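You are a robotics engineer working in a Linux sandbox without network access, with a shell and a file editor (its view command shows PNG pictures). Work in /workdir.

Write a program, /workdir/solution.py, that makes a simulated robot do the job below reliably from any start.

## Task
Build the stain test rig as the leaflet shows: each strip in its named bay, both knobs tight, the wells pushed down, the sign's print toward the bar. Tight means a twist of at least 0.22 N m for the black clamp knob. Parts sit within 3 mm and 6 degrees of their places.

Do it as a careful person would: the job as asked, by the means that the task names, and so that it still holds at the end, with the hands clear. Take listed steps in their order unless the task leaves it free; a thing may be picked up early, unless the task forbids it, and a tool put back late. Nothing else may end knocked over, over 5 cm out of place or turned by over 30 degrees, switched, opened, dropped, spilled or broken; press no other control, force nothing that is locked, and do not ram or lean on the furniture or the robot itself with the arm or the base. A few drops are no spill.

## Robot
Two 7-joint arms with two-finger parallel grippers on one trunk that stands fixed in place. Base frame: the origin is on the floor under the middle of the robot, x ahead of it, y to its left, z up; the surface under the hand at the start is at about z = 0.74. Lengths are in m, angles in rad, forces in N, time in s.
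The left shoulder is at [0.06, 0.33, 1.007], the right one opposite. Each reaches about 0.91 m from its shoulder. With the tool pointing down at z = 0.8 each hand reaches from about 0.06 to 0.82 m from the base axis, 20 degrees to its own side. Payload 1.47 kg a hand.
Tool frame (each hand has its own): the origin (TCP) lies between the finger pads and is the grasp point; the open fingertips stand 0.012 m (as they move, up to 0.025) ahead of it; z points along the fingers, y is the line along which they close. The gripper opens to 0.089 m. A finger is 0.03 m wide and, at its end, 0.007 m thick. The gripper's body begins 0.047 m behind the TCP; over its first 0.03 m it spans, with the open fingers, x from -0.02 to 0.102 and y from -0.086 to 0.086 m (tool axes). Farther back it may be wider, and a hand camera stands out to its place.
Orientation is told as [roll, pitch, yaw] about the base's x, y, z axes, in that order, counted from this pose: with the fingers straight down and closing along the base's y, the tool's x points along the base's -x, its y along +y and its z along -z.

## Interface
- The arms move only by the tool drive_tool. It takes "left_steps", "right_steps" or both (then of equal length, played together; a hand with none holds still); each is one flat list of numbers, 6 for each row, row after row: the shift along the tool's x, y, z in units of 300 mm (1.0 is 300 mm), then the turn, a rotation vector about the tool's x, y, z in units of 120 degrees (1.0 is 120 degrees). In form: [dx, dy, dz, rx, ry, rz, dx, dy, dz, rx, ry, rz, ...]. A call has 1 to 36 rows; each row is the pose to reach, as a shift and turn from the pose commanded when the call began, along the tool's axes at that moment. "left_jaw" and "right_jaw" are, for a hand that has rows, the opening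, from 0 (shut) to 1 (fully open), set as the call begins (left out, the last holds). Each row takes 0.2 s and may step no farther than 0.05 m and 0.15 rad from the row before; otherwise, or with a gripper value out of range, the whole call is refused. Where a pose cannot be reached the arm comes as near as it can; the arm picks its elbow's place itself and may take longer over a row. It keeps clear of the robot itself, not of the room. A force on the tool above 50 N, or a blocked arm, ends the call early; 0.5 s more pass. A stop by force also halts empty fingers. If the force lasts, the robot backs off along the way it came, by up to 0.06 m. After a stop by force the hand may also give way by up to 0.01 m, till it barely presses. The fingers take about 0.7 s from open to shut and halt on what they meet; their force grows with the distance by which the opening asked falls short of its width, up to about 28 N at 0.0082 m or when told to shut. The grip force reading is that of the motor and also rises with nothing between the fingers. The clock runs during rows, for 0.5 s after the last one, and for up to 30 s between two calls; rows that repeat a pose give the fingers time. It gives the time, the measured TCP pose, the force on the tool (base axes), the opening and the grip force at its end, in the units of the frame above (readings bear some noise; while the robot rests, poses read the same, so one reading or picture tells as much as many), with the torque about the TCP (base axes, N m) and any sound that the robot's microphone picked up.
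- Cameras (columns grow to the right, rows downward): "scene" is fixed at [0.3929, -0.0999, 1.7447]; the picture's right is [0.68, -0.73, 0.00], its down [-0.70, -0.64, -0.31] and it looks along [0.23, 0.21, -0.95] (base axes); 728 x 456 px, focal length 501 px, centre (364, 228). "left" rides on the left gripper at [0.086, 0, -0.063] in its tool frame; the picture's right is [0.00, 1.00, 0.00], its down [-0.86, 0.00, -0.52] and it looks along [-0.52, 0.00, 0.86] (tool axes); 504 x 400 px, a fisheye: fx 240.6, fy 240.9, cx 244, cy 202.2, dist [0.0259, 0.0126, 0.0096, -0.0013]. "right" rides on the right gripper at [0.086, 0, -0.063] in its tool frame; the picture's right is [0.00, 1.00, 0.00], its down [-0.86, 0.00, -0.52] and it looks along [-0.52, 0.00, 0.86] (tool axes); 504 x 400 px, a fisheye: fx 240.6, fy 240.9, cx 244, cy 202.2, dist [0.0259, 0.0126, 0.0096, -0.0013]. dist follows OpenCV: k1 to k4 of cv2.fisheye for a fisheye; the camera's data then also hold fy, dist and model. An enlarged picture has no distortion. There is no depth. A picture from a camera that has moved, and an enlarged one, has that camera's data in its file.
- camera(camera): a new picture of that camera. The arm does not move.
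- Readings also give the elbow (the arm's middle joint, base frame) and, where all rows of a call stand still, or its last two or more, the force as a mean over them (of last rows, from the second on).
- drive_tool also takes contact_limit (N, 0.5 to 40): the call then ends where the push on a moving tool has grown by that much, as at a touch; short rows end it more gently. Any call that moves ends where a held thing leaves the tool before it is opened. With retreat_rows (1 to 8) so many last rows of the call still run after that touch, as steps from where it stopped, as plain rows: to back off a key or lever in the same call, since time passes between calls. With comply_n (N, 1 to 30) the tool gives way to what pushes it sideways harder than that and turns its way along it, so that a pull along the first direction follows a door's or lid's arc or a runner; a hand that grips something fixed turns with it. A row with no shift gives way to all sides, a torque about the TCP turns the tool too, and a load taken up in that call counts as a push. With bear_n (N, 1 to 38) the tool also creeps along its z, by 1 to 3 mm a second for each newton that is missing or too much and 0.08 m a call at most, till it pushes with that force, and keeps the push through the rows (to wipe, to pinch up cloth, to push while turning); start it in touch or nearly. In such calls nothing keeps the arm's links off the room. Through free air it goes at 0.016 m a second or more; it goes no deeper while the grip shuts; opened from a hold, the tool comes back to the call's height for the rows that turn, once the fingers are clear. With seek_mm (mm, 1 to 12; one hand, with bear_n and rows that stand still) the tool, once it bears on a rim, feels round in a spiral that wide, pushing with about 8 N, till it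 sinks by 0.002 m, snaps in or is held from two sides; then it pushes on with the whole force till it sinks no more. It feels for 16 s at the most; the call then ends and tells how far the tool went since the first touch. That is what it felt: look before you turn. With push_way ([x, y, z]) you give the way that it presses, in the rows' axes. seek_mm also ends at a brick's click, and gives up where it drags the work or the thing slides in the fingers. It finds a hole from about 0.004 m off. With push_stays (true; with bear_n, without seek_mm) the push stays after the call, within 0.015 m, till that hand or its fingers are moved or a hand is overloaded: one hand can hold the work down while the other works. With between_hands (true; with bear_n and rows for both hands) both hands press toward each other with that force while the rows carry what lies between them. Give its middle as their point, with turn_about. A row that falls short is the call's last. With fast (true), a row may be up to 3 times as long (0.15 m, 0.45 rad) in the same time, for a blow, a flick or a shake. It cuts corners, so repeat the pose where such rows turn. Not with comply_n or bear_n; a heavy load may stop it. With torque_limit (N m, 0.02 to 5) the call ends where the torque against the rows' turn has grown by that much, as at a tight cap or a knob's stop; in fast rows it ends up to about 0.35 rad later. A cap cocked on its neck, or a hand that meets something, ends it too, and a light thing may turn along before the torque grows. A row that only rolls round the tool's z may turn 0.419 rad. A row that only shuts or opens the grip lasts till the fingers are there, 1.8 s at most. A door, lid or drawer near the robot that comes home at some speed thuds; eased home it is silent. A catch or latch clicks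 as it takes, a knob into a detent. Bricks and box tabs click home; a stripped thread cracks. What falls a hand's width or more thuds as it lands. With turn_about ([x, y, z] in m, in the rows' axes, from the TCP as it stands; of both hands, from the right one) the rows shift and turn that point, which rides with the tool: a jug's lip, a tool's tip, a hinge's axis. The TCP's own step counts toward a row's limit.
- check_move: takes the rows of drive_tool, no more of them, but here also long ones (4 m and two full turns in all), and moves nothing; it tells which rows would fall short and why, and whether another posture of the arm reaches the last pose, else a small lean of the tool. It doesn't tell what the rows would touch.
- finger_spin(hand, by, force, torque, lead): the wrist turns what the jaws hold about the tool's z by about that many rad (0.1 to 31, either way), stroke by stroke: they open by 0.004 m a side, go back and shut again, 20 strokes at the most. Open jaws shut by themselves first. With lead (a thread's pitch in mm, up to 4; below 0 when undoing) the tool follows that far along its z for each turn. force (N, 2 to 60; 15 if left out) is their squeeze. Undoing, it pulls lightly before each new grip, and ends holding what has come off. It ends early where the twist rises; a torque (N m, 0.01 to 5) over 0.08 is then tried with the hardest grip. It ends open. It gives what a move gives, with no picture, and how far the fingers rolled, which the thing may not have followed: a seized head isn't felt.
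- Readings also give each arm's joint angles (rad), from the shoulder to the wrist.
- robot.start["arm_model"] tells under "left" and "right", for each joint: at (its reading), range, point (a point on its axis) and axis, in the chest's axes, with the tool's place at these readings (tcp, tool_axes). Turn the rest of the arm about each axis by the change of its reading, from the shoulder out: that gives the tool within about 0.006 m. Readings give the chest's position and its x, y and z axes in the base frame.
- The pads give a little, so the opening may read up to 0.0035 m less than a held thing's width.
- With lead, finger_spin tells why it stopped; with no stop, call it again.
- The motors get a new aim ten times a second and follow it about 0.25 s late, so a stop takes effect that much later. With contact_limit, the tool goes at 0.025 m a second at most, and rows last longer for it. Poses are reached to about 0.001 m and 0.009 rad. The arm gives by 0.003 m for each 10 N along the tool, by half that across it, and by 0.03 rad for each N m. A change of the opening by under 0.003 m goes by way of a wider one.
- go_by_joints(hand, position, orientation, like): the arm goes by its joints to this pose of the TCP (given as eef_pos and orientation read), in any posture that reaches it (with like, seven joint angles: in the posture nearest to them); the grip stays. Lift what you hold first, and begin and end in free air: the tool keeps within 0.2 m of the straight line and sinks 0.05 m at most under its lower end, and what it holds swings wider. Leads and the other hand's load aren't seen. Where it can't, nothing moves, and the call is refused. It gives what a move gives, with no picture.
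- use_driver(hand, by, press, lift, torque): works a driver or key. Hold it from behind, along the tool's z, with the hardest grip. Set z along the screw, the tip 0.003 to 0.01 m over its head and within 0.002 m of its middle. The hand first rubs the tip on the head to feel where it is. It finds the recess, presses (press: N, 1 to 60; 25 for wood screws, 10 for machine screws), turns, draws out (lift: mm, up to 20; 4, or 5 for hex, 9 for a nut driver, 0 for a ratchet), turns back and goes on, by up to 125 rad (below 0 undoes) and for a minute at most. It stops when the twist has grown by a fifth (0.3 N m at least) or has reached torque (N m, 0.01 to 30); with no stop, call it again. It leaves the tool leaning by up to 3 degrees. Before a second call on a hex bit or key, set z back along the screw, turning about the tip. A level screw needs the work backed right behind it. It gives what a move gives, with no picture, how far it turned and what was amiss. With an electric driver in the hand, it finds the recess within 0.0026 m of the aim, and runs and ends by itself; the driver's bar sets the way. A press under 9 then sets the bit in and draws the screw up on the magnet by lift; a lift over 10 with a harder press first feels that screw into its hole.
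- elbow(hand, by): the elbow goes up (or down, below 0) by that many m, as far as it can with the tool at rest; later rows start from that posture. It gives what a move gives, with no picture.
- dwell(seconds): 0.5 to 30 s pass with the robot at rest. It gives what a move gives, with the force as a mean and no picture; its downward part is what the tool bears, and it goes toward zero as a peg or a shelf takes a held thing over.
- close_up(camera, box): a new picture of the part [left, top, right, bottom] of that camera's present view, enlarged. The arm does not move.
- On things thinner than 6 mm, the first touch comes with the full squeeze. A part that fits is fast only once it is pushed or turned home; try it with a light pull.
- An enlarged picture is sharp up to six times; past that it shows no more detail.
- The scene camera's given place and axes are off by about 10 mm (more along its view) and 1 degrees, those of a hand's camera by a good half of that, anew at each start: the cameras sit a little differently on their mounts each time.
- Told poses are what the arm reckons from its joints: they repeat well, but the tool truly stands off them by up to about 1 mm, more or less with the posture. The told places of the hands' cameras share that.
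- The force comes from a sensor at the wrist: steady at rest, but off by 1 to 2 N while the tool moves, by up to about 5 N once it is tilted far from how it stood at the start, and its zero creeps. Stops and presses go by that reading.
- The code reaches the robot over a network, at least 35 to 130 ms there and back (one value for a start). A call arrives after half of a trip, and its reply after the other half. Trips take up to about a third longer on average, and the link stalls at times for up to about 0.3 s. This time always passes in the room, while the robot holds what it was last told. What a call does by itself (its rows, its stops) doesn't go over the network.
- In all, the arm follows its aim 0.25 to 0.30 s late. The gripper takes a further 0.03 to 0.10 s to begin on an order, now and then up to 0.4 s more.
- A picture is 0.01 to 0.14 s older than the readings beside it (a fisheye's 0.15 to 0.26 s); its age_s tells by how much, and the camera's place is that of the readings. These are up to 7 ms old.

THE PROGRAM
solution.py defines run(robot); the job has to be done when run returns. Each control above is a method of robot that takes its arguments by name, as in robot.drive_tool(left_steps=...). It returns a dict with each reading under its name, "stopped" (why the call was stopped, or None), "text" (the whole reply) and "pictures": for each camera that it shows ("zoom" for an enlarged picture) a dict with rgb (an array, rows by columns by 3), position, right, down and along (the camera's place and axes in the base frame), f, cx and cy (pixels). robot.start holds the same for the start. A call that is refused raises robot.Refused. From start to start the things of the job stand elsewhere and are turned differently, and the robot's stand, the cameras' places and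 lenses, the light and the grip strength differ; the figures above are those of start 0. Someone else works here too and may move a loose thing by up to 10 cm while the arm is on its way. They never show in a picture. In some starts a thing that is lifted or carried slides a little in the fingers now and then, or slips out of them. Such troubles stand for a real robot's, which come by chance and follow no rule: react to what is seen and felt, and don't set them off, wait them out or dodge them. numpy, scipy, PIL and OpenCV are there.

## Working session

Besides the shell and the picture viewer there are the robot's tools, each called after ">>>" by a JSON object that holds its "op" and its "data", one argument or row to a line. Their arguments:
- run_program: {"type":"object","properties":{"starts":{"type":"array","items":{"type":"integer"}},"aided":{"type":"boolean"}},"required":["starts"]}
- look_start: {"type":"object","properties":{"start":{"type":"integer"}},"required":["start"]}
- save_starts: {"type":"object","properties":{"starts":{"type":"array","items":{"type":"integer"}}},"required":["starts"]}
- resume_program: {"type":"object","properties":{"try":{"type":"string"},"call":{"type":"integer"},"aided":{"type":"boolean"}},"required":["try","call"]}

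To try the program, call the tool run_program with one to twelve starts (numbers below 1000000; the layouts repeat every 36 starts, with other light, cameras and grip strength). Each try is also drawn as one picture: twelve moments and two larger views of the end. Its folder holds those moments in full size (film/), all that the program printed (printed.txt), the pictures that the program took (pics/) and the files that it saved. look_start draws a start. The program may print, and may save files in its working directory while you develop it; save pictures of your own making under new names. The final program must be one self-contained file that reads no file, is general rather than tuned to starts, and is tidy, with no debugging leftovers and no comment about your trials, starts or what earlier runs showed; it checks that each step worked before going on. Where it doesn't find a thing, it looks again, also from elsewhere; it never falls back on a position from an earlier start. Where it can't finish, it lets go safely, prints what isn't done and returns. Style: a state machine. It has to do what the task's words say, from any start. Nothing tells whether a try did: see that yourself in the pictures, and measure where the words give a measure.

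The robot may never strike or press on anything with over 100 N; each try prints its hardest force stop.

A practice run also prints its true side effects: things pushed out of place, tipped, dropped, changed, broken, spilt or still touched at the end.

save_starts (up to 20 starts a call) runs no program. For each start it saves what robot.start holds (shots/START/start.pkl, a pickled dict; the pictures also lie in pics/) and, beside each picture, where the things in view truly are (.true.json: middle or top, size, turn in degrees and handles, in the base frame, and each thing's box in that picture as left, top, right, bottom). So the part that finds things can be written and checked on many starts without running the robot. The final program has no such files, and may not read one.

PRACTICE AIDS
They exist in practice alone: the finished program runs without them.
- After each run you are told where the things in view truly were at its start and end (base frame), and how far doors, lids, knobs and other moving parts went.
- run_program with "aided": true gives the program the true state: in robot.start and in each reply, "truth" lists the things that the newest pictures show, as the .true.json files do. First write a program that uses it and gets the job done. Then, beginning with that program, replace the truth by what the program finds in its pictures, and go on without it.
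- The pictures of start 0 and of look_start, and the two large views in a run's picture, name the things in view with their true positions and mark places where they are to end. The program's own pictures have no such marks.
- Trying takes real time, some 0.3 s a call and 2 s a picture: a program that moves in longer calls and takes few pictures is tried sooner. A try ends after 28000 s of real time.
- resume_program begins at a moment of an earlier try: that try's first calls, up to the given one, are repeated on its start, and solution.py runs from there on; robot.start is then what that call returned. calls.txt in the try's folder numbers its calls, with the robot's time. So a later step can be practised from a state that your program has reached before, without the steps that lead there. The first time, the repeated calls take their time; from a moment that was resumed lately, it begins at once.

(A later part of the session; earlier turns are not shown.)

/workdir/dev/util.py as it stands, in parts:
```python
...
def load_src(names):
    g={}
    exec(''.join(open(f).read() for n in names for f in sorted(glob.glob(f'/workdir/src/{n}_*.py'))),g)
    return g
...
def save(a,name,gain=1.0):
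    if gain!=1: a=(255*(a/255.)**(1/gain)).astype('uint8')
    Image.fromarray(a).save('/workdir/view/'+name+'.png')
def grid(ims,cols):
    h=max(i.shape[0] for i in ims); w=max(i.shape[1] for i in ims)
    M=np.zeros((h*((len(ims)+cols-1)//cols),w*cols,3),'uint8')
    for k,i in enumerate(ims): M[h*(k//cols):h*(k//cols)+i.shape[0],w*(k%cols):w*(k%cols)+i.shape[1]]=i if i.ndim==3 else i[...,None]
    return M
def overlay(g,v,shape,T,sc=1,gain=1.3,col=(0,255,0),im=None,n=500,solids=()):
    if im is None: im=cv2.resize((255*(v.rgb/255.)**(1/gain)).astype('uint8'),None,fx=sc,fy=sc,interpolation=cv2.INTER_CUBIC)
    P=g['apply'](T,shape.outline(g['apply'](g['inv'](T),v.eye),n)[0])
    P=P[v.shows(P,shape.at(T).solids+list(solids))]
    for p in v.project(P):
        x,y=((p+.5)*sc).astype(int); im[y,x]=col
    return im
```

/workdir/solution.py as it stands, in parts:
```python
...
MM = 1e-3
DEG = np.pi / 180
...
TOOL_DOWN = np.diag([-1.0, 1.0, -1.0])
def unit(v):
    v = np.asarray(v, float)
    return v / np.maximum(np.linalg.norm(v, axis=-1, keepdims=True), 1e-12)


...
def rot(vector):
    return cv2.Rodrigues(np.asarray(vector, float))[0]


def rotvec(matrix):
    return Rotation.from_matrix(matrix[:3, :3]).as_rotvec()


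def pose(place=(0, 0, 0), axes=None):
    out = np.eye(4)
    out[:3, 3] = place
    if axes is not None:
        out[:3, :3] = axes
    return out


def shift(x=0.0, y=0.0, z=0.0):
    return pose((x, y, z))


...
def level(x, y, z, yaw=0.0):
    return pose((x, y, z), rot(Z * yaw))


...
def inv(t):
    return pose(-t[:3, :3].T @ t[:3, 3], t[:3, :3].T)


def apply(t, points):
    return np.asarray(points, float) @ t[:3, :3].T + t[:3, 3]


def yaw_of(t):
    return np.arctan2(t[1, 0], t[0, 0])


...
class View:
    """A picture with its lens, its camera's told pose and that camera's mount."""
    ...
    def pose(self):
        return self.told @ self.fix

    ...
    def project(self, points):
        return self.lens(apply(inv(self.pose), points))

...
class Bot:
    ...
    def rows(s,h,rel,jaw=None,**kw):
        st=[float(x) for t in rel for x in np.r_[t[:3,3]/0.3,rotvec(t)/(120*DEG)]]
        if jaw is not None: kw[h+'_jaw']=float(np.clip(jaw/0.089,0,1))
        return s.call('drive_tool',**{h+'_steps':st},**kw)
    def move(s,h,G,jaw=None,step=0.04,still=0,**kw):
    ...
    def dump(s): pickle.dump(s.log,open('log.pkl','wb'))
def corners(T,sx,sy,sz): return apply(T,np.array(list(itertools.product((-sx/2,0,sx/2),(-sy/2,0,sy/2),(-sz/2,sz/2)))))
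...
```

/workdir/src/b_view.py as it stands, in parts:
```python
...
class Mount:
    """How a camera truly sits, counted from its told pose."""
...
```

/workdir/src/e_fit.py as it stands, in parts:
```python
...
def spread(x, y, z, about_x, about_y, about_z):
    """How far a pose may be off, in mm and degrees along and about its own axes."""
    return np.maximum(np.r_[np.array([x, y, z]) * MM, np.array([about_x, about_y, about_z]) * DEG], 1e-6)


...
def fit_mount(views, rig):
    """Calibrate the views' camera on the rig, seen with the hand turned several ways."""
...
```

View /workdir/view/a.png

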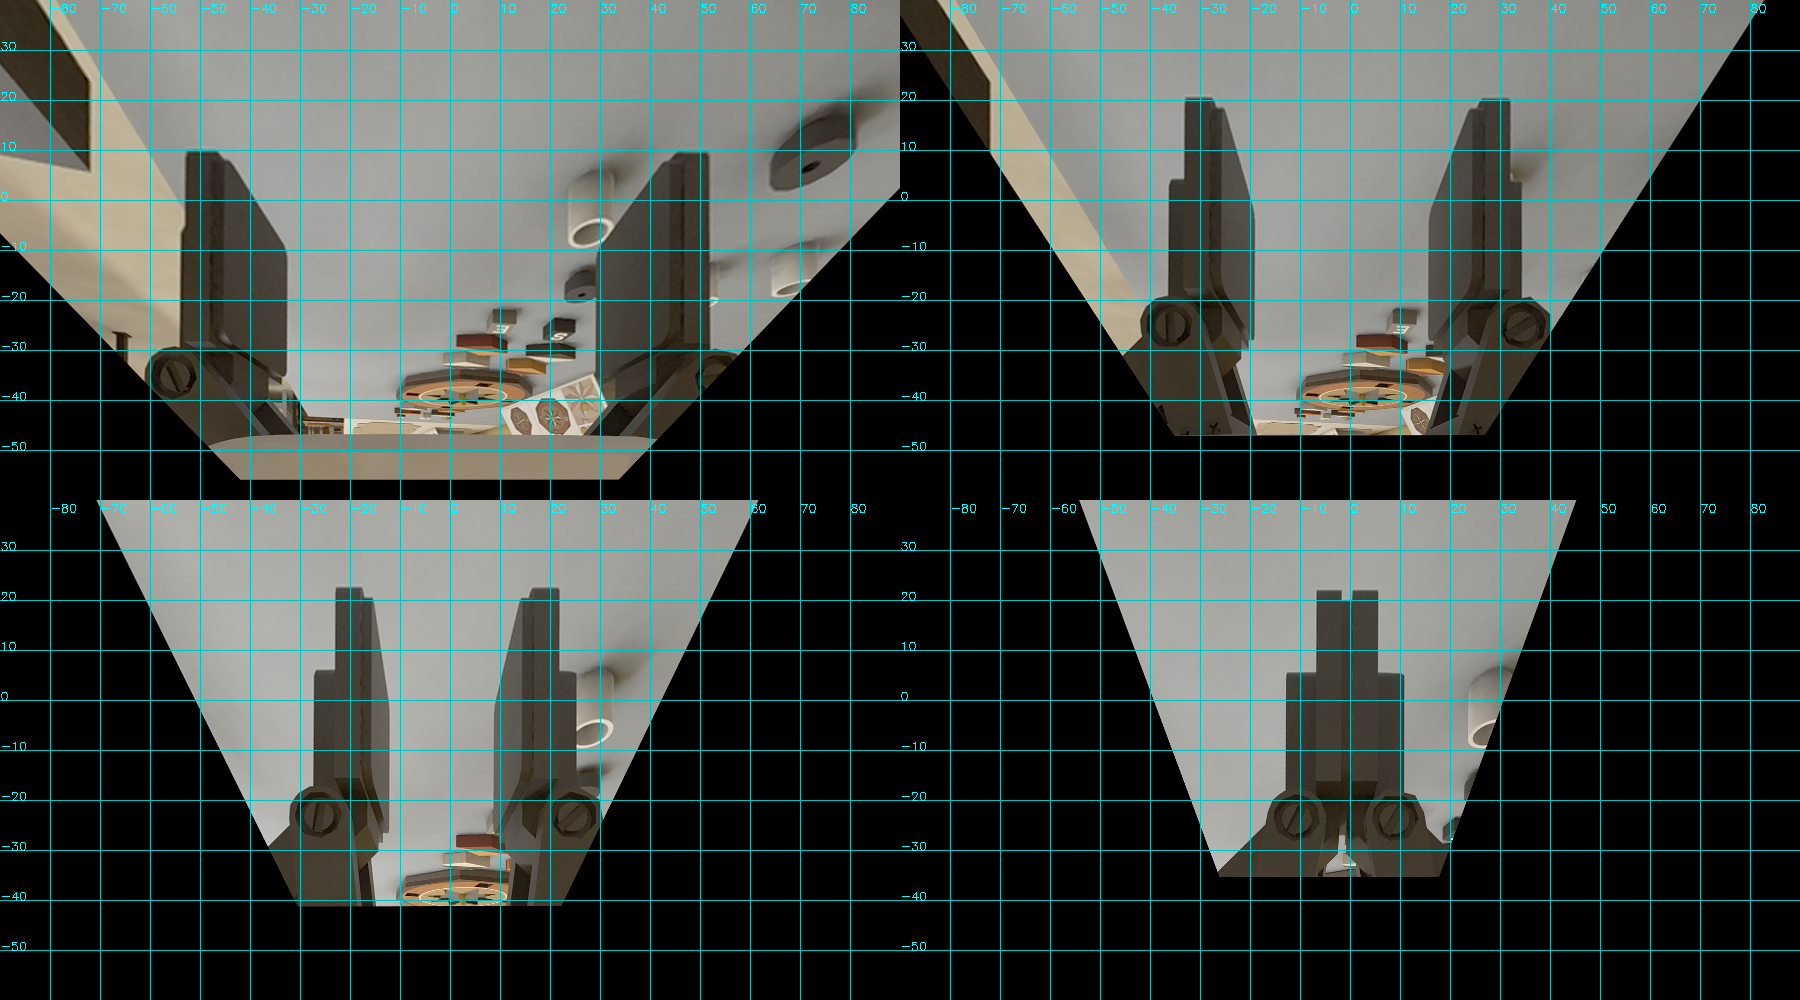

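```bash
cd /workdir; cat > src/g_arm.py <<'E'
# ------------------------------------------------------------------ the arms

FULL_OPEN = 0.0888
CRUISE_Z = TABLE_Z + 0.095      # whatever travels stays above this, clear of all parts
UPPER_ARM, UPPER_KINK = 0.2977, 0.1773
FOREARM, FOREARM_KINK = 0.3512, 0.2225
WRIST_OUT, WRIST_BACK = 0.076, 0.2468
STRETCH = 0.636                 # farthest that the wrist is taken from the shoulder
BULGE = 0.15                    # the forearm stands out to the left of the elbow by this much
ROLL_RANGE = 2.8


class Trouble(Exception):
    """A step did not work as it should."""


def tip_depth(opening):
    """How far the fingertips stand ahead of the TCP."""
    return np.interp(opening / MM, (0, 20, 36, 50, 70, 89), (25, 25.3, 24.6, 22.9, 18.8, 12.4)) * MM


def hand_boxes(opening):
    """Fingers, links, body, camera and wrist as (low, high) corners in the tool frame."""
    w, d = opening / 2 / MM, tip_depth(opening) / MM
    finger = [((-15.5, w, d - 17), (15.5, w + 7.5, d)),
              ((-15.5, w, d - 41), (15.5, w + 13, d - 16)),
              ((-17, w, -50), (17, w + 21, d - 39)),
              ((-20, 0, -80), (20, w + 42, -47))]
    other = [((a[0], -b[1], a[2]), (b[0], -a[1], b[2])) for a, b in finger]
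    rest = [((-40, -60, -150), (40, 60, -52)),
            ((40, -25, -110), (120, 25, -66)),
            ((70, -22, -66), (105, 22, -46)),
            ((-55, -55, -290), (55, 55, -150))]
    return np.array(finger + other + rest) * MM


def box_corners(boxes):
    return np.vstack([corners(high - low, (high + low) / 2) for low, high in boxes])


def box_planes(low, high):
    return np.vstack([np.column_stack([np.eye(3), -high]), np.column_stack([-np.eye(3), low])])


def angle_about(a, b, axis):
    return np.arctan2(np.linalg.det([a, b, axis]), a @ b - (a @ axis) * (b @ axis))


def cross(a, b):
    return np.array([a[1] * b[2] - a[2] * b[1], a[2] * b[0] - a[0] * b[2], a[0] * b[1] - a[1] * b[0]])


def between(a, b, share):
    step = inv(a) @ b
    return a @ pose(step[:3, 3] * share, rot(rotvec(step) * share))


class Link:
    """The robot, and its newest readings."""

    def __init__(self, robot):
        self.robot, self.readings = robot, dict(robot.start)

    def call(self, control, **arguments):
        try:
            reply = getattr(self.robot, control)(**arguments)
        except self.robot.Refused as refusal:
            raise Trouble(f"{control} was refused: {refusal}") from None
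        self.readings.update(reply)
        return reply


class Arm:
    """One arm with its hand and camera. `aim` is the pose that it was last told to take."""

    def __init__(self, link, side, room):
        self.link, self.side, self.room = link, side, room
        start = link.readings
        model = start["arm_model"][side]
        chest = pose(start["chest position"], np.transpose(start["chest axes"]))
        u, _, vt = np.linalg.svd(np.transpose(model["tool_axes"]))
        self.model = (np.array(model["at"]), apply(chest, model["point"]),
                      unit(model["axis"]) @ chest[:3, :3].T, chest @ pose(model["tcp"], u @ vt))
        self.limits = np.transpose(model["range"]) + np.array([[0.15], [-0.15]])
        self.limits[:, 6] = -ROLL_RANGE, ROLL_RANGE
        self.shoulder = self.model[1][0]
        self.signs = np.where(np.arange(7) % 2, 1, np.sign(self.model[2][0][2]))
        self.mount = Mount()
        self.finder = View(start["pictures"][side], self.mount)
        self.camera = inv(self.tool) @ self.finder.told
        self.aim = self.tool
        self.load = None

    def read(self, name):
        return np.array(self.link.readings[f"{self.side}_{name}"])

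    @property
    def tool(self):
        axes = Rotation.from_euler("xyz", self.read("orientation")).as_matrix() @ TOOL_DOWN
        return pose(self.read("eef_pos"), axes)

    @property
    def opening(self):
        return float(self.read("grip_width"))

    # kinematics

    def frame(self, place, pointing, swivel=0.0):
        """The shoulder-to-wrist vector, the elbow's hinge, the forearm's axis and the wrist's way out."""
        forearm = unit((place - self.shoulder) * (1, 1, 0))
        for _ in range(5):
            out = unit(forearm - pointing * (forearm @ pointing))
            wrist = place - WRIST_BACK * pointing - WRIST_OUT * out - self.shoulder
            span = np.linalg.norm(wrist)
            hinge = rot(wrist / span * swivel) @ unit(cross(Z, wrist))
            bend = np.arccos(np.clip((FOREARM ** 2 + span ** 2 - UPPER_ARM ** 2) / (2 * FOREARM * span), -1, 1))
            forearm = rot(hinge * (bend + FOREARM_KINK)) @ wrist / span
        return wrist, hinge, forearm, out

    def pose_at(self, place, roll, pointing=-Z):
        """The tool pose at which the last joint stands at about `roll`; at 0 the camera is outermost."""
        place, pointing = np.asarray(place, float), unit(pointing)
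        x = rot(pointing * roll) @ self.frame(place, pointing)[3]
        return pose(place, np.column_stack([x, cross(pointing, x), pointing]))

    def roll_of(self, t):
        return angle_about(self.frame(t[:3, 3], t[:3, 2])[3], t[:3, 0], t[:3, 2])

    def forward(self, joints):
        """The tool's pose, and how far to the left the arm stands out."""
        at, points, axes, tool = self.model
        t, places, ways = np.eye(4), [], []
        for point, axis, change in zip(points, axes, joints - at):
            places.append(apply(t, point))
            ways.append(t[:3, :3] @ axis)
            spin = rot(axis * change)
            t = t @ pose(point - spin @ point, spin)
        elbow, wrist, hinge = places[3], places[4], ways[3]
        left = max(elbow[1] + 0.07, elbow[1] + BULGE * hinge[1],
                   (elbow[1] + wrist[1]) / 2 + BULGE * hinge[1], wrist[1] + 0.12)
        return t @ tool, left

    def posture(self, goal, near=np.zeros(7)):
        """Joint angles for a pose, with the elbow up and clear of the side wall; None if out of reach."""
        for swivel in (0.0, 0.15, 0.3, 0.45, 0.6, 0.8):
            wrist, hinge, forearm, out = self.frame(goal[:3, 3], goal[:3, 2], swivel)
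            span = np.linalg.norm(wrist)
            if not 0.19 < span < STRETCH:
                return None
            lift = np.arccos((UPPER_ARM ** 2 + span ** 2 - FOREARM ** 2) / (2 * UPPER_ARM * span))
            upper = rot(-hinge * (lift + UPPER_KINK)) @ wrist / span
            pointing = goal[:3, 2]
            knuckle = cross(out, pointing)
            options = [self.signs * (angle_about(Y, pivot, Z), angle_about(Z, upper, pivot),
                                     angle_about(pivot, hinge, upper),
                                     angle_about(upper, forearm, hinge) % (2 * np.pi),
                                     angle_about(hinge, knuckle, forearm),
                                     angle_about(forearm, pointing, knuckle),
                                     angle_about(out, goal[:3, 0], pointing))
                       for pivot in np.outer((1, -1), unit(cross(Z, upper)))]
            options = [q for q in options if (q > self.limits[0]).all() and (q < self.limits[1]).all()]
            if not options:
                return None
            joints = min(options, key=lambda q: np.abs(q - near).sum() + np.abs(q).sum())
            if self.forward(joints)[1] < self.room.wall_y - 0.04:
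                return joints
        return None

    # moves

    def drive(self, poses, opening=None, **options):
        """Play poses as rows. Returns whether the touch that was asked for has stopped them."""
        steps = [inv(self.aim) @ p for p in poses]
        options[f"{self.side}_steps"] = [
            float(v) for s in steps for v in np.r_[s[:3, 3] / 0.3, rotvec(s) / (120 * DEG)]]
        if opening is not None:
            options[f"{self.side}_jaw"] = float(np.clip(opening / FULL_OPEN, 0, 1))
        stopped = self.link.call("drive_tool", **options)["stopped"]
        if not stopped:
            self.aim = poses[-1]
            return False
        way = poses[-1][:3, 3] - self.aim[:3, 3]
        if "row's line" in stopped and way @ way > 1e-8:
            self.aim = between(self.aim, poses[-1], (self.tool - self.aim)[:3, 3] @ way / (way @ way))
        else:
            self.aim = self.tool
        if "as was asked" not in stopped:
            raise Trouble(stopped)
        return True

    def line(self, goal, step):
        change = inv(self.aim) @ goal
        count = int(max(np.linalg.norm(change[:3, 3]) / step, np.linalg.norm(rotvec(change)) / 0.1)) + 1
        count = min(count, 34)
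        return [between(self.aim, goal, (k + 1) / count) for k in range(count)]

    def glide(self, goal, opening=None, step=0.02):
        self.drive(self.line(goal, step) + [goal], opening)

    def touch(self, goal, force, step=4 * MM):
        """Go straight toward the goal; returns whether a touch of that force ended the move."""
        return self.drive(self.line(goal, step) + [goal], contact_limit=force)

    def rise(self, height, step=0.02):
        self.glide(shift(z=height) @ self.aim, step=step)

    def jaws(self, opening):
        self.drive([self.aim] * 3, opening)

    def outline(self, t):
        """The corner points of the hand and its load at a pose."""
        points = box_corners(hand_boxes(self.opening))
        if self.load is not None:
            points = np.vstack([points, apply(self.load.pose, corners(self.load.kind.size))])
        return apply(t, points)

    def cruising(self, t):
        return shift(z=max(0.0, CRUISE_Z - self.outline(t)[:, 2].min())) @ t

    def sweeps_clear(self, start, end):
        """Whether going evenly from one set of joint angles to another keeps off everything."""
        path = [self.forward(start + (end - start) * share) for share in np.linspace(0, 1, 17)]
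        if max(left for _, left in path) > max(path[0][1] + 0.002, self.room.wall_y - 0.025):
            return False
        places = np.array([t[:3, 3] for t, _ in path])
        if np.linalg.norm(places - np.linspace(places[0], places[-1], len(path)), axis=1).max() > 0.16:
            return False
        if places[:, 2].min() < min(places[0, 2], places[-1, 2]) - 0.035:
            return False
        if min(self.outline(t)[:, 2].min() for t, _ in path) < CRUISE_Z - 0.01:
            return False
        tall = self.room.tall_points()
        gaps = [self.room.gap(t, self.opening, tall, self.load) for t, _ in path]
        return min(gaps) >= min(0.025, gaps[0] - 0.003, gaps[-1] - 0.003)

    def route(self, start, joints, goal, depth):
        """Poses with joint angles that lead to the goal, or None."""
        end = self.posture(goal, joints)
        if end is None:
            return None
        if self.sweeps_clear(joints, end):
            return [(goal, end)]
        middle = (start[:3, 3] + goal[:3, 3]) / 2
        inward = unit((self.shoulder - middle) * (1, 1, 0))
        detours = ((0, 0.02, 0), (0.1, 0.04, 0), (0.2, 0.06, 0), (0, 0.04, 0.12), (0.12, 0.08, 0.15))
        for back, up, aside in detours[:5 * depth]:
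            via = self.cruising(self.pose_at(middle + back * inward + up * Z - aside * Y,
                                             (joints[6] + end[6]) / 2 * self.signs[6],
                                             start[:3, 2] + goal[:3, 2]))
            first = self.route(start, joints, via, depth - 1)
            second = first and self.route(via, first[-1][1], goal, depth - 1)
            if second:
                return first + second
        return None

    def travel(self, goal):
        """Go up, across above the parts and down to the goal."""
        above = self.cruising(self.aim)
        if above[2, 3] > self.aim[2, 3] + MM:
            self.glide(above)
        above = self.cruising(goal)
        routes = (self.route(self.aim, self.read("joint angles"), above, depth) for depth in (1, 2))
        legs = next(filter(None, routes), None)
        if legs is None:
            raise Trouble(f"the {self.side} arm has no clear way to {np.round(goal[:3, 3], 2)}")
        for t, joints in legs:
            angles = Rotation.from_matrix(t[:3, :3] @ TOOL_DOWN).as_euler("xyz")
            stopped = self.link.call("go_by_joints", hand=self.side, position=t[:3, 3].tolist(),
                                     orientation=angles.tolist(), like=joints.tolist())["stopped"]
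            self.aim = self.tool if stopped else t
            if stopped:
                raise Trouble(stopped)
        self.glide(goal)

    # pictures

    def look(self, points=None):
        """A picture from this hand, enlarged on the points if there are any."""
        tool = self.tool
        hand = [box_planes(low - MM, high + MM) @ inv(tool) for low, high in hand_boxes(self.opening)[:9]]
        if points is None:
            return View(self.link.call("camera", camera=self.side)["pictures"][self.side], self.mount, hand)
        self.finder.told = tool @ self.camera
        pixels = self.finder.project(points)
        low = np.clip(pixels.min(0) - 10, 0, self.finder.size - 60)
        high = np.clip(pixels.max(0) + 10, low + 60, self.finder.size)
        reply = self.link.call("close_up", camera=self.side, box=[int(v) for v in np.r_[low, high]])
        return View(reply["pictures"]["zoom"], self.mount, hand)


E
cat > dev/x3.py <<'E'
import pickle,time
class Room:
    wall_y=0.52
    def tall_points(s): return None
    def gap(s,*a): return 1
def run(robot):
    t0=time.time()
    link=Link(robot); room=Room(); arms={h:Arm(link,h,room) for h in('left','right')}
    truth=list(robot.start['truth']); log=[]
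    def snap(a,tag,pts=None):
        v=a.look(pts); log.append((tag,a.side,dict(v.__dict__,mount=None),a.tool))
        for t in link.readings['truth']:
            if not any(o['name']==t['name'] and o['centre']==t['centre'] for o in truth): truth.append(t)
        return v
    def true(n): return [level(*t['centre'],t['yaw']*DEG) for t in truth if n in t['name']]
    rig=true('rig base')[0]; rig[2,3]=.755
    def park(a): a.travel(a.pose_at([0.33,0.30,1.02] if a.side=='left' else [0.30,-0.5,1.02],1.2 if a.side=='left' else -1.2))
    park(arms['left'])
    for h,s in(('right',-1),('left',1)):
        a=arms[h]
        for y in (0.09,0.28,0.47)[::s]:
            if s*y>0.4: continue
            a.travel(pose((0.58,s*y,1.0),rot(Z*s*np.pi/2)@TOOL_DOWN@rot(Y*10*DEG))); snap(a,'survey')
        vs=[]
        for roll in (-2.1,0,2.1):
            a.travel(a.pose_at(rig[:3,3]+Z*0.14,roll)); vs.append(snap(a,'calib')); vs.append(snap(a,'calib',apply(rig,corners((.21,.13,0),(0,.01,0)))))
        f=fit_mount(vs,rig); print(h,f.support,f.pose[:3,3],yaw_of(f.pose)/DEG,a.mount.fix[:3,3]*1e3,rotvec(a.mount.fix)*1e3)
        for t in list(truth):
            T=level(*t['centre'],t['yaw']*DEG)
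            if any(n in t['name'] for n in (('strip','sign') if h=='left' else ('well','knob'))):
                p=T[:3,3]+Z*0.1; r=np.linalg.norm((p-a.shoulder)[:2])
                if r>0.68: p[:2]-=unit((p-a.shoulder)[:2])*(r-0.68)
                p[1]=min(p[1],0.36); p[0]=min(p[0],0.7)
                try: a.travel(a.pose_at(p,2.3*s))
                except Trouble as e: print(e); continue
                snap(a,('hover',t)); snap(a,('zoom',t),apply(T,corners(np.array(t['size'])+.01)))
        park(a)
    pickle.dump(dict(log=log,truth=truth,fix={h:a.mount.fix for h,a in arms.items()}),open('log.pkl','wb'))
    print('real',time.time()-t0)
E
cat src/[a-g]_*.py dev/x3.py > solution.py
```

```text
(no output)
```

>>> {"op": "run_program", "data": {
  "starts": [0,1,3,15],
  "aided": true
}}

```text
start 0: the program ran to its end; ended at 90 s after 81 calls; force stops 0; side effects: none; picture: runs/006_start0/film.png
truly, at the start (base frame, m): test rig base middle [0.563, 0.126, 0.773], turned -80.0 degrees; plastic test strip middle [0.515, 0.453, 0.752], turned -165.0 degrees; pine test strip middle [0.593, 0.494, 0.752], turned 3.0 degrees; composite test strip middle [0.807, 0.343, 0.752], turned -103.0 degrees; red clamp bar middle [0.724, 0.108, 0.757], turned -94.0 degrees; white stain well middle [0.482, -0.247, 0.758], turned 34.0 degrees; white stain well middle [0.695, -0.11, 0.758], turned -8.0 degrees; white stain well middle [0.585, -0.117, 0.758], turned 66.0 degrees; yellow test sign middle [0.687, 0.382, 0.782], turned -80.0 degrees; black clamp knob middle [0.521, -0.182, 0.751], turned -88.0 degrees; black clamp knob middle [0.667, -0.188, 0.751], turned -144.0 degrees; east letter tile middle [0.543, -0.38, 0.75], turned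 -170.0 degrees; pine bar rest middle [0.724, 0.108, 0.746], turned -94.0 degrees; south letter tile middle [0.633, -0.38, 0.75], turned 5.0 degrees; pine card stand middle [0.686, 0.382, 0.752], turned -80.0 degrees; orange compass point middle [0.551, -0.46, 0.75], turned 86.0 degrees
truly, at the end (base frame, m): test rig base middle [0.563, 0.126, 0.773], turned -80.0 degrees; plastic test strip middle [0.515, 0.453, 0.752], turned -165.0 degrees; pine test strip middle [0.593, 0.494, 0.752], turned 3.0 degrees; composite test strip middle [0.807, 0.343, 0.752], turned -103.0 degrees; red clamp bar middle [0.724, 0.108, 0.757], turned -94.0 degrees; white stain well middle [0.482, -0.247, 0.758], turned 34.0 degrees; white stain well middle [0.695, -0.11, 0.758], turned -8.0 degrees; white stain well middle [0.585, -0.117, 0.758], turned 66.0 degrees; yellow test sign middle [0.687, 0.382, 0.782], turned -80.0 degrees; black clamp knob middle [0.521, -0.182, 0.751], turned -88.0 degrees; black clamp knob middle [0.667, -0.188, 0.751], turned -144.0 degrees; cream compass point middle [0.556, -0.539, 0.75], turned -82.0 degrees; orange compass point middle [0.551, -0.46, 0.75], turned 86.0 degrees; east letter tile middle [0.543, -0.38, 0.75], turned -170.0 degrees; south letter tile middle [0.633, -0.38, 0.75], turned 5.0 degrees
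right 0.928681217337842 [0.56267053 0.12566531 0.75500062] -79.46084130187461 [ 4.75802922 -4.97016308 12.01683711] [ 3.35641187 -0.14184447 -1.70612175]
left 0.9046734757041164 [0.56324856 0.12606299 0.75500023] -80.1471341537241 [0.25197508 1.1142717  4.70830755] [ 2.25313869 -9.34503568 -4.93203288]
real 95.78801727294922

start 1: the program ran to its end; ended at 94 s after 84 calls; force stops 0; side effects: none; picture: runs/006_start1/film.png
truly, at the start (base frame, m): test rig base middle [0.604, 0.043, 0.773], turned -90.0 degrees; plastic test strip middle [0.415, 0.022, 0.752], turned -162.0 degrees; pine test strip middle [0.474, 0.465, 0.752], turned -80.0 degrees; composite test strip middle [0.624, 0.318, 0.752], turned -37.0 degrees; red clamp bar middle [0.731, 0.059, 0.757], turned -90.0 degrees; white stain well middle [0.621, -0.297, 0.758], turned -7.0 degrees; white stain well middle [0.671, -0.344, 0.758], turned 10.0 degrees; white stain well middle [0.559, -0.2, 0.758], turned 130.0 degrees; yellow test sign middle [0.771, 0.306, 0.782], turned -93.0 degrees; black clamp knob middle [0.342, -0.126, 0.751], turned -51.0 degrees; black clamp knob middle [0.438, -0.083, 0.751], turned -60.0 degrees; east letter tile middle [0.543, -0.43, 0.75], turned -170.0 degrees; pine bar rest middle [0.731, 0.059, 0.746], turned -90.0 degrees; south letter tile middle [0.633, -0.43, 0.75], turned 5.0 degrees
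truly, at the end (base frame, m): test rig base middle [0.604, 0.043, 0.773], turned -90.0 degrees; plastic test strip middle [0.415, 0.022, 0.752], turned -162.0 degrees; pine test strip middle [0.474, 0.465, 0.752], turned -80.0 degrees; composite test strip middle [0.624, 0.318, 0.752], turned -37.0 degrees; red clamp bar middle [0.731, 0.059, 0.757], turned -90.0 degrees; white stain well middle [0.621, -0.297, 0.758], turned -7.0 degrees; white stain well middle [0.671, -0.344, 0.758], turned 10.0 degrees; white stain well middle [0.559, -0.2, 0.758], turned 130.0 degrees; yellow test sign middle [0.771, 0.306, 0.782], turned -93.0 degrees; black clamp knob middle [0.342, -0.126, 0.751], turned -51.0 degrees; black clamp knob middle [0.438, -0.083, 0.751], turned -60.0 degrees; east letter tile middle [0.543, -0.43, 0.75], turned -170.0 degrees; orange compass point middle [0.55, -0.51, 0.75], turned 86.0 degrees; cream compass point middle [0.556, -0.59, 0.75], turned -82.0 degrees; south letter tile middle [0.633, -0.43, 0.75], turned 5.0 degrees
right 0.9325980392156863 [0.60354664 0.04258456 0.75499905] -89.70661581553539 [ -0.62468446   6.86237252 -13.67161417] [-5.99907887 11.95335856  8.77927606]
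left 0.936800725733293 [0.60418958 0.04287004 0.75500006] -90.31253047051175 [-3.09722747 -0.11739531 -2.34306573] [ 1.92112621 -5.90088201 -3.27842824]
real 100.07001256942749

start 3: the program ran to its end; ended at 83 s after 81 calls; force stops 0; side effects: none; picture: runs/006_start3/film.png
truly, at the start (base frame, m): test rig base middle [0.48, -0.082, 0.773], turned 174.0 degrees; plastic test strip middle [0.517, 0.078, 0.752], turned -84.0 degrees; pine test strip middle [0.518, 0.268, 0.752], turned 111.0 degrees; composite test strip middle [0.859, 0.164, 0.752], turned 127.0 degrees; red clamp bar middle [0.718, -0.107, 0.757], turned -94.0 degrees; white stain well middle [0.536, -0.292, 0.758], turned 176.0 degrees; white stain well middle [0.67, -0.429, 0.758], turned -162.0 degrees; white stain well middle [0.572, -0.379, 0.758], turned 165.0 degrees; yellow test sign middle [0.675, 0.157, 0.782], turned -96.0 degrees; black clamp knob middle [0.44, -0.476, 0.751], turned -148.0 degrees; black clamp knob middle [0.45, -0.26, 0.751], turned -120.0 degrees; pine card stand middle [0.673, 0.157, 0.752], turned -96.0 degrees; east letter tile middle [0.543, -0.58, 0.75], turned -170.0 degrees; pine bar rest middle [0.718, -0.107, 0.746], turned -94.0 degrees; south letter tile middle [0.633, -0.58, 0.75], turned 5.0 degrees; leaflet middle [0.901, -0.132, 0.873], turned -88.0 degrees
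truly, at the end (base frame, m): test rig base middle [0.48, -0.082, 0.773], turned 174.0 degrees; plastic test strip middle [0.517, 0.078, 0.752], turned -84.0 degrees; pine test strip middle [0.518, 0.268, 0.752], turned 111.0 degrees; composite test strip middle [0.859, 0.164, 0.752], turned 127.0 degrees; red clamp bar middle [0.718, -0.107, 0.757], turned -94.0 degrees; white stain well middle [0.536, -0.292, 0.758], turned 176.0 degrees; white stain well middle [0.67, -0.429, 0.758], turned -162.0 degrees; white stain well middle [0.572, -0.379, 0.758], turned 165.0 degrees; yellow test sign middle [0.675, 0.157, 0.782], turned -96.0 degrees; black clamp knob middle [0.44, -0.476, 0.751], turned -148.0 degrees; black clamp knob middle [0.45, -0.26, 0.751], turned -120.0 degrees; east letter tile middle [0.543, -0.58, 0.75], turned -170.0 degrees; orange compass point middle [0.55, -0.66, 0.75], turned 86.0 degrees; south letter tile middle [0.633, -0.58, 0.75], turned 5.0 degrees; cream compass point middle [0.556, -0.74, 0.75], turned -82.0 degrees
right 0.9254603916983338 [ 0.4792647  -0.08212546  0.75499976] 174.80667395866348 [ 1.96222215 -0.81891235 -0.95913085] [6.70418195 6.25407491 2.99678315]
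left 0.9093093093093093 [ 0.48134315 -0.08273552  0.75500063] 174.23357943657405 [2.75774307 4.85200802 3.62617589] [ 1.0594998  -7.22403862 -5.92815273]
real 92.12895822525024

start 15: the program ran to its end; ended at 87 s after 82 calls; force stops 0; side effects: none; picture: runs/006_start15/film.png
truly, at the start (base frame, m): test rig base middle [0.512, -0.129, 0.773], turned -180.0 degrees; plastic test strip middle [0.49, 0.097, 0.752], turned 27.0 degrees; pine test strip middle [0.64, 0.337, 0.752], turned -51.0 degrees; composite test strip middle [0.355, 0.07, 0.752], turned -45.0 degrees; red clamp bar middle [0.738, -0.094, 0.757], turned -94.0 degrees; white stain well middle [0.712, -0.289, 0.758], turned -89.0 degrees; white stain well middle [0.868, -0.389, 0.758], turned -179.0 degrees; white stain well middle [0.549, -0.329, 0.758], turned 89.0 degrees; yellow test sign middle [0.761, 0.202, 0.782], turned -102.0 degrees; black clamp knob middle [0.502, -0.269, 0.751], turned -113.0 degrees; black clamp knob middle [0.66, -0.404, 0.751], turned 72.0 degrees; pine bar rest middle [0.738, -0.094, 0.746], turned -94.0 degrees; east letter tile middle [0.543, -0.58, 0.75], turned -170.0 degrees
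truly, at the end (base frame, m): test rig base middle [0.512, -0.129, 0.773], turned -180.0 degrees; plastic test strip middle [0.49, 0.097, 0.752], turned 27.0 degrees; pine test strip middle [0.64, 0.337, 0.752], turned -51.0 degrees; composite test strip middle [0.355, 0.07, 0.752], turned -45.0 degrees; red clamp bar middle [0.738, -0.094, 0.757], turned -94.0 degrees; white stain well middle [0.712, -0.289, 0.758], turned -89.0 degrees; white stain well middle [0.868, -0.389, 0.758], turned -179.0 degrees; white stain well middle [0.549, -0.329, 0.758], turned 89.0 degrees; yellow test sign middle [0.761, 0.202, 0.782], turned -102.0 degrees; black clamp knob middle [0.502, -0.269, 0.751], turned -113.0 degrees; black clamp knob middle [0.66, -0.404, 0.751], turned 72.0 degrees; east letter tile middle [0.543, -0.58, 0.75], turned -170.0 degrees; orange compass point middle [0.551, -0.66, 0.75], turned 86.0 degrees; south letter tile middle [0.633, -0.58, 0.75], turned 5.0 degrees; cream compass point middle [0.556, -0.739, 0.75], turned -82.0 degrees
right 0.9180708890180128 [ 0.51076187 -0.12899439  0.75499967] -179.22635017759504 [-1.7555371   2.10978685 -3.99412877] [7.61252029 3.66320396 2.2089734 ]
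left 0.9124589184344188 [ 0.50989344 -0.12961257  0.75500023] -179.6977259875095 [-3.52746359 -4.39644995 -5.8216365 ] [-11.61810045  -6.28169711  -0.37055048]
real 94.56700539588928
```

```bash
cd /workdir; cat >> dev/util.py <<'E'
def mkview(g,d,mount):
    v=g['View'].__new__(g['View']); v.__dict__.update(d); v.mount=mount; return v
def loadlog(g,path):
    D=pickle.load(open(path+'/log.pkl','rb')); M={h:g['Mount'](f) for h,f in D['fix'].items()}
    return [(tag,h,mkview(g,d,M[h]),tool) for tag,h,d,tool in D['log']],D['truth']
E
cat > dev/m3.py <<'E'
from util import *
g=load_src('abcde'); globals().update(g)
ims=[];z=[]
for s in (0,1,3,15):
    L,truth=loadlog(g,f'/workdir/runs/006_start{s}')
    ims+=[v.rgb[:340] for tag,h,v,_ in L if tag=='survey']
    for tag,h,v,_ in L:
        if tag[0]=='zoom':
            t=tag[1]; T=level(*t['centre'],t['yaw']*DEG); n=t['name']
            if 'strip' in n: T[2,3]=.7525
            sh={'strip':STRIP_SHAPE,'knob':KNOB_SHAPE,'well':WELL_SHAPE,'sign':SIGN_SHAPE}[n.split()[-1]]
            f=fit([v],sh,T@shift(.002,-.002),spread(3,3,.7,3 if 'sign' in n else .2,.2,3))
            print(s,n,((f.pose-T)[:3,3]*1e3).round(1),(rotvec(inv(T)@f.pose)/DEG).round(1),round(f.support,2),round(f.seen,2))
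            if s in (0,3): z.append(overlay(g,v,sh,f.pose,n=200))
save(cv2.resize(grid(ims,5),None,fx=.76,fy=.76,interpolation=cv2.INTER_AREA),'a',1.2)
save(cv2.resize(grid(z,6),None,fx=.62,fy=.62,interpolation=cv2.INTER_AREA),'b')
E
python3 dev/m3.py
```

```text
0 white stain well [-0.2  0.2  0.3] [-0.1  0.  -1.1] 0.94 1.0
0 white stain well [ 0.2 -0.1  0.3] [-0.  -0.   1.2] 0.93 1.0
0 white stain well [ 0.1 -0.1  0.1] [-0.   0.1 -2.1] 0.92 1.0
0 black clamp knob [0.  0.1 0.1] [-0.1 -0.  -0.5] 0.88 1.0
0 black clamp knob [-0.7  0.2  0.1] [ 0.  -0.  -1.5] 0.82 1.0
0 plastic test strip [-0.2  0.1 -1.4] [-0.  -0.1 -0.7] 0.87 0.81
0 pine test strip [ 0.4 -0.  -0.9] [ 0.   0.2 -0.2] 0.71 0.65
0 composite test strip [-0.6 -0.8 -0.7] [ 0.2 -0.1 -0.2] 0.65 0.84
0 yellow test sign [1.7 2.  0.1] [ 2.4  0.  -0.1] 0.73 1.0
1 white stain well [-0.6 -0.6  0.5] [ 0.1 -0.  -1.3] 0.94 1.0
1 white stain well [-0.5  0.2  0.6] [ 0.1 -0.  -3.3] 0.94 1.0
1 white stain well [-0.7 -0.  -0.1] [-0.1  0.  -0.6] 0.96 1.0
1 black clamp knob [ 0.2  0.1 -0.1] [ 0.  -0.  -0.7] 0.79 1.0
1 black clamp knob [-0.8 -0.2  0.1] [-0.1  0.   0.4] 0.86 1.0
1 plastic test strip [-0.4  0.1 -1. ] [ 0.  -0.4 -0.8] 0.85 1.0
1 pine test strip [ 1.1 -0.  -0.5] [-0.1  0.2 -0.2] 0.75 0.85
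1 composite test strip [-0.1 -0.6 -0.9] [ 0.   0.  -0.9] 0.87 1.0
1 yellow test sign [ 0.7  0.2 -0.7] [-2.2  0.1 -0.9] 0.66 1.0
3 white stain well [-0.5 -0.1  0.6] [-0.  -0.   2.2] 0.92 1.0
3 white stain well [-0.2 -0.4  0.2] [-0.1 -0.   0.1] 0.92 1.0
3 white stain well [-1.   0.   0.4] [-0.  -0.1  0.4] 0.91 1.0
3 black clamp knob [-0.8 -0.5  0.3] [-0.   0.   1.1] 0.78 1.0
3 black clamp knob [-0.2 -0.1  0.2] [-0.1 -0.1 -1. ] 0.83 1.0
3 plastic test strip [ 1.  -0.8 -1.3] [-0.2  0.   0.1] 0.84 1.0
3 pine test strip [ 1.8  0.1 -0.9] [ 0.1 -0.   0.3] 0.87 1.0
3 composite test strip [ 1.5 -1.2 -0.5] [-0.2  0.1 -0.7] 0.68 0.54
3 yellow test sign [ 1.4 -0.2 -0.8] [-1.9  0.1 -0.3] 0.68 1.0
15 white stain well [-0.7  0.8 -0.6] [-0.2  0.1  3.4] 0.92 1.0
15 white stain well [-2.  2.  0.] [0. 0. 0.] 0.0 0.0
15 white stain well [-0.3 -0.1  0. ] [ 0.1  0.1 -0. ] 0.97 1.0
15 black clamp knob [-1.  -0.1  0. ] [-0.   0.   0.6] 0.86 1.0
15 black clamp knob [-0.7  0.3 -0.3] [ 0.1  0.1 -0.9] 0.89 1.0
15 plastic test strip [-0.9 -0.6 -1.4] [0.  0.3 0.4] 0.95 1.0
15 pine test strip [-1.3 -1.3 -0.9] [-0.2  0.2 -0.2] 0.87 1.0
15 composite test strip [-1.4 -0.3 -1.2] [ 0.1 -0.1  0.1] 1.0 1.0
15 yellow test sign [-0.1 -0.2 -1.2] [-2.5  0.1 -0.1] 0.66 1.0
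```

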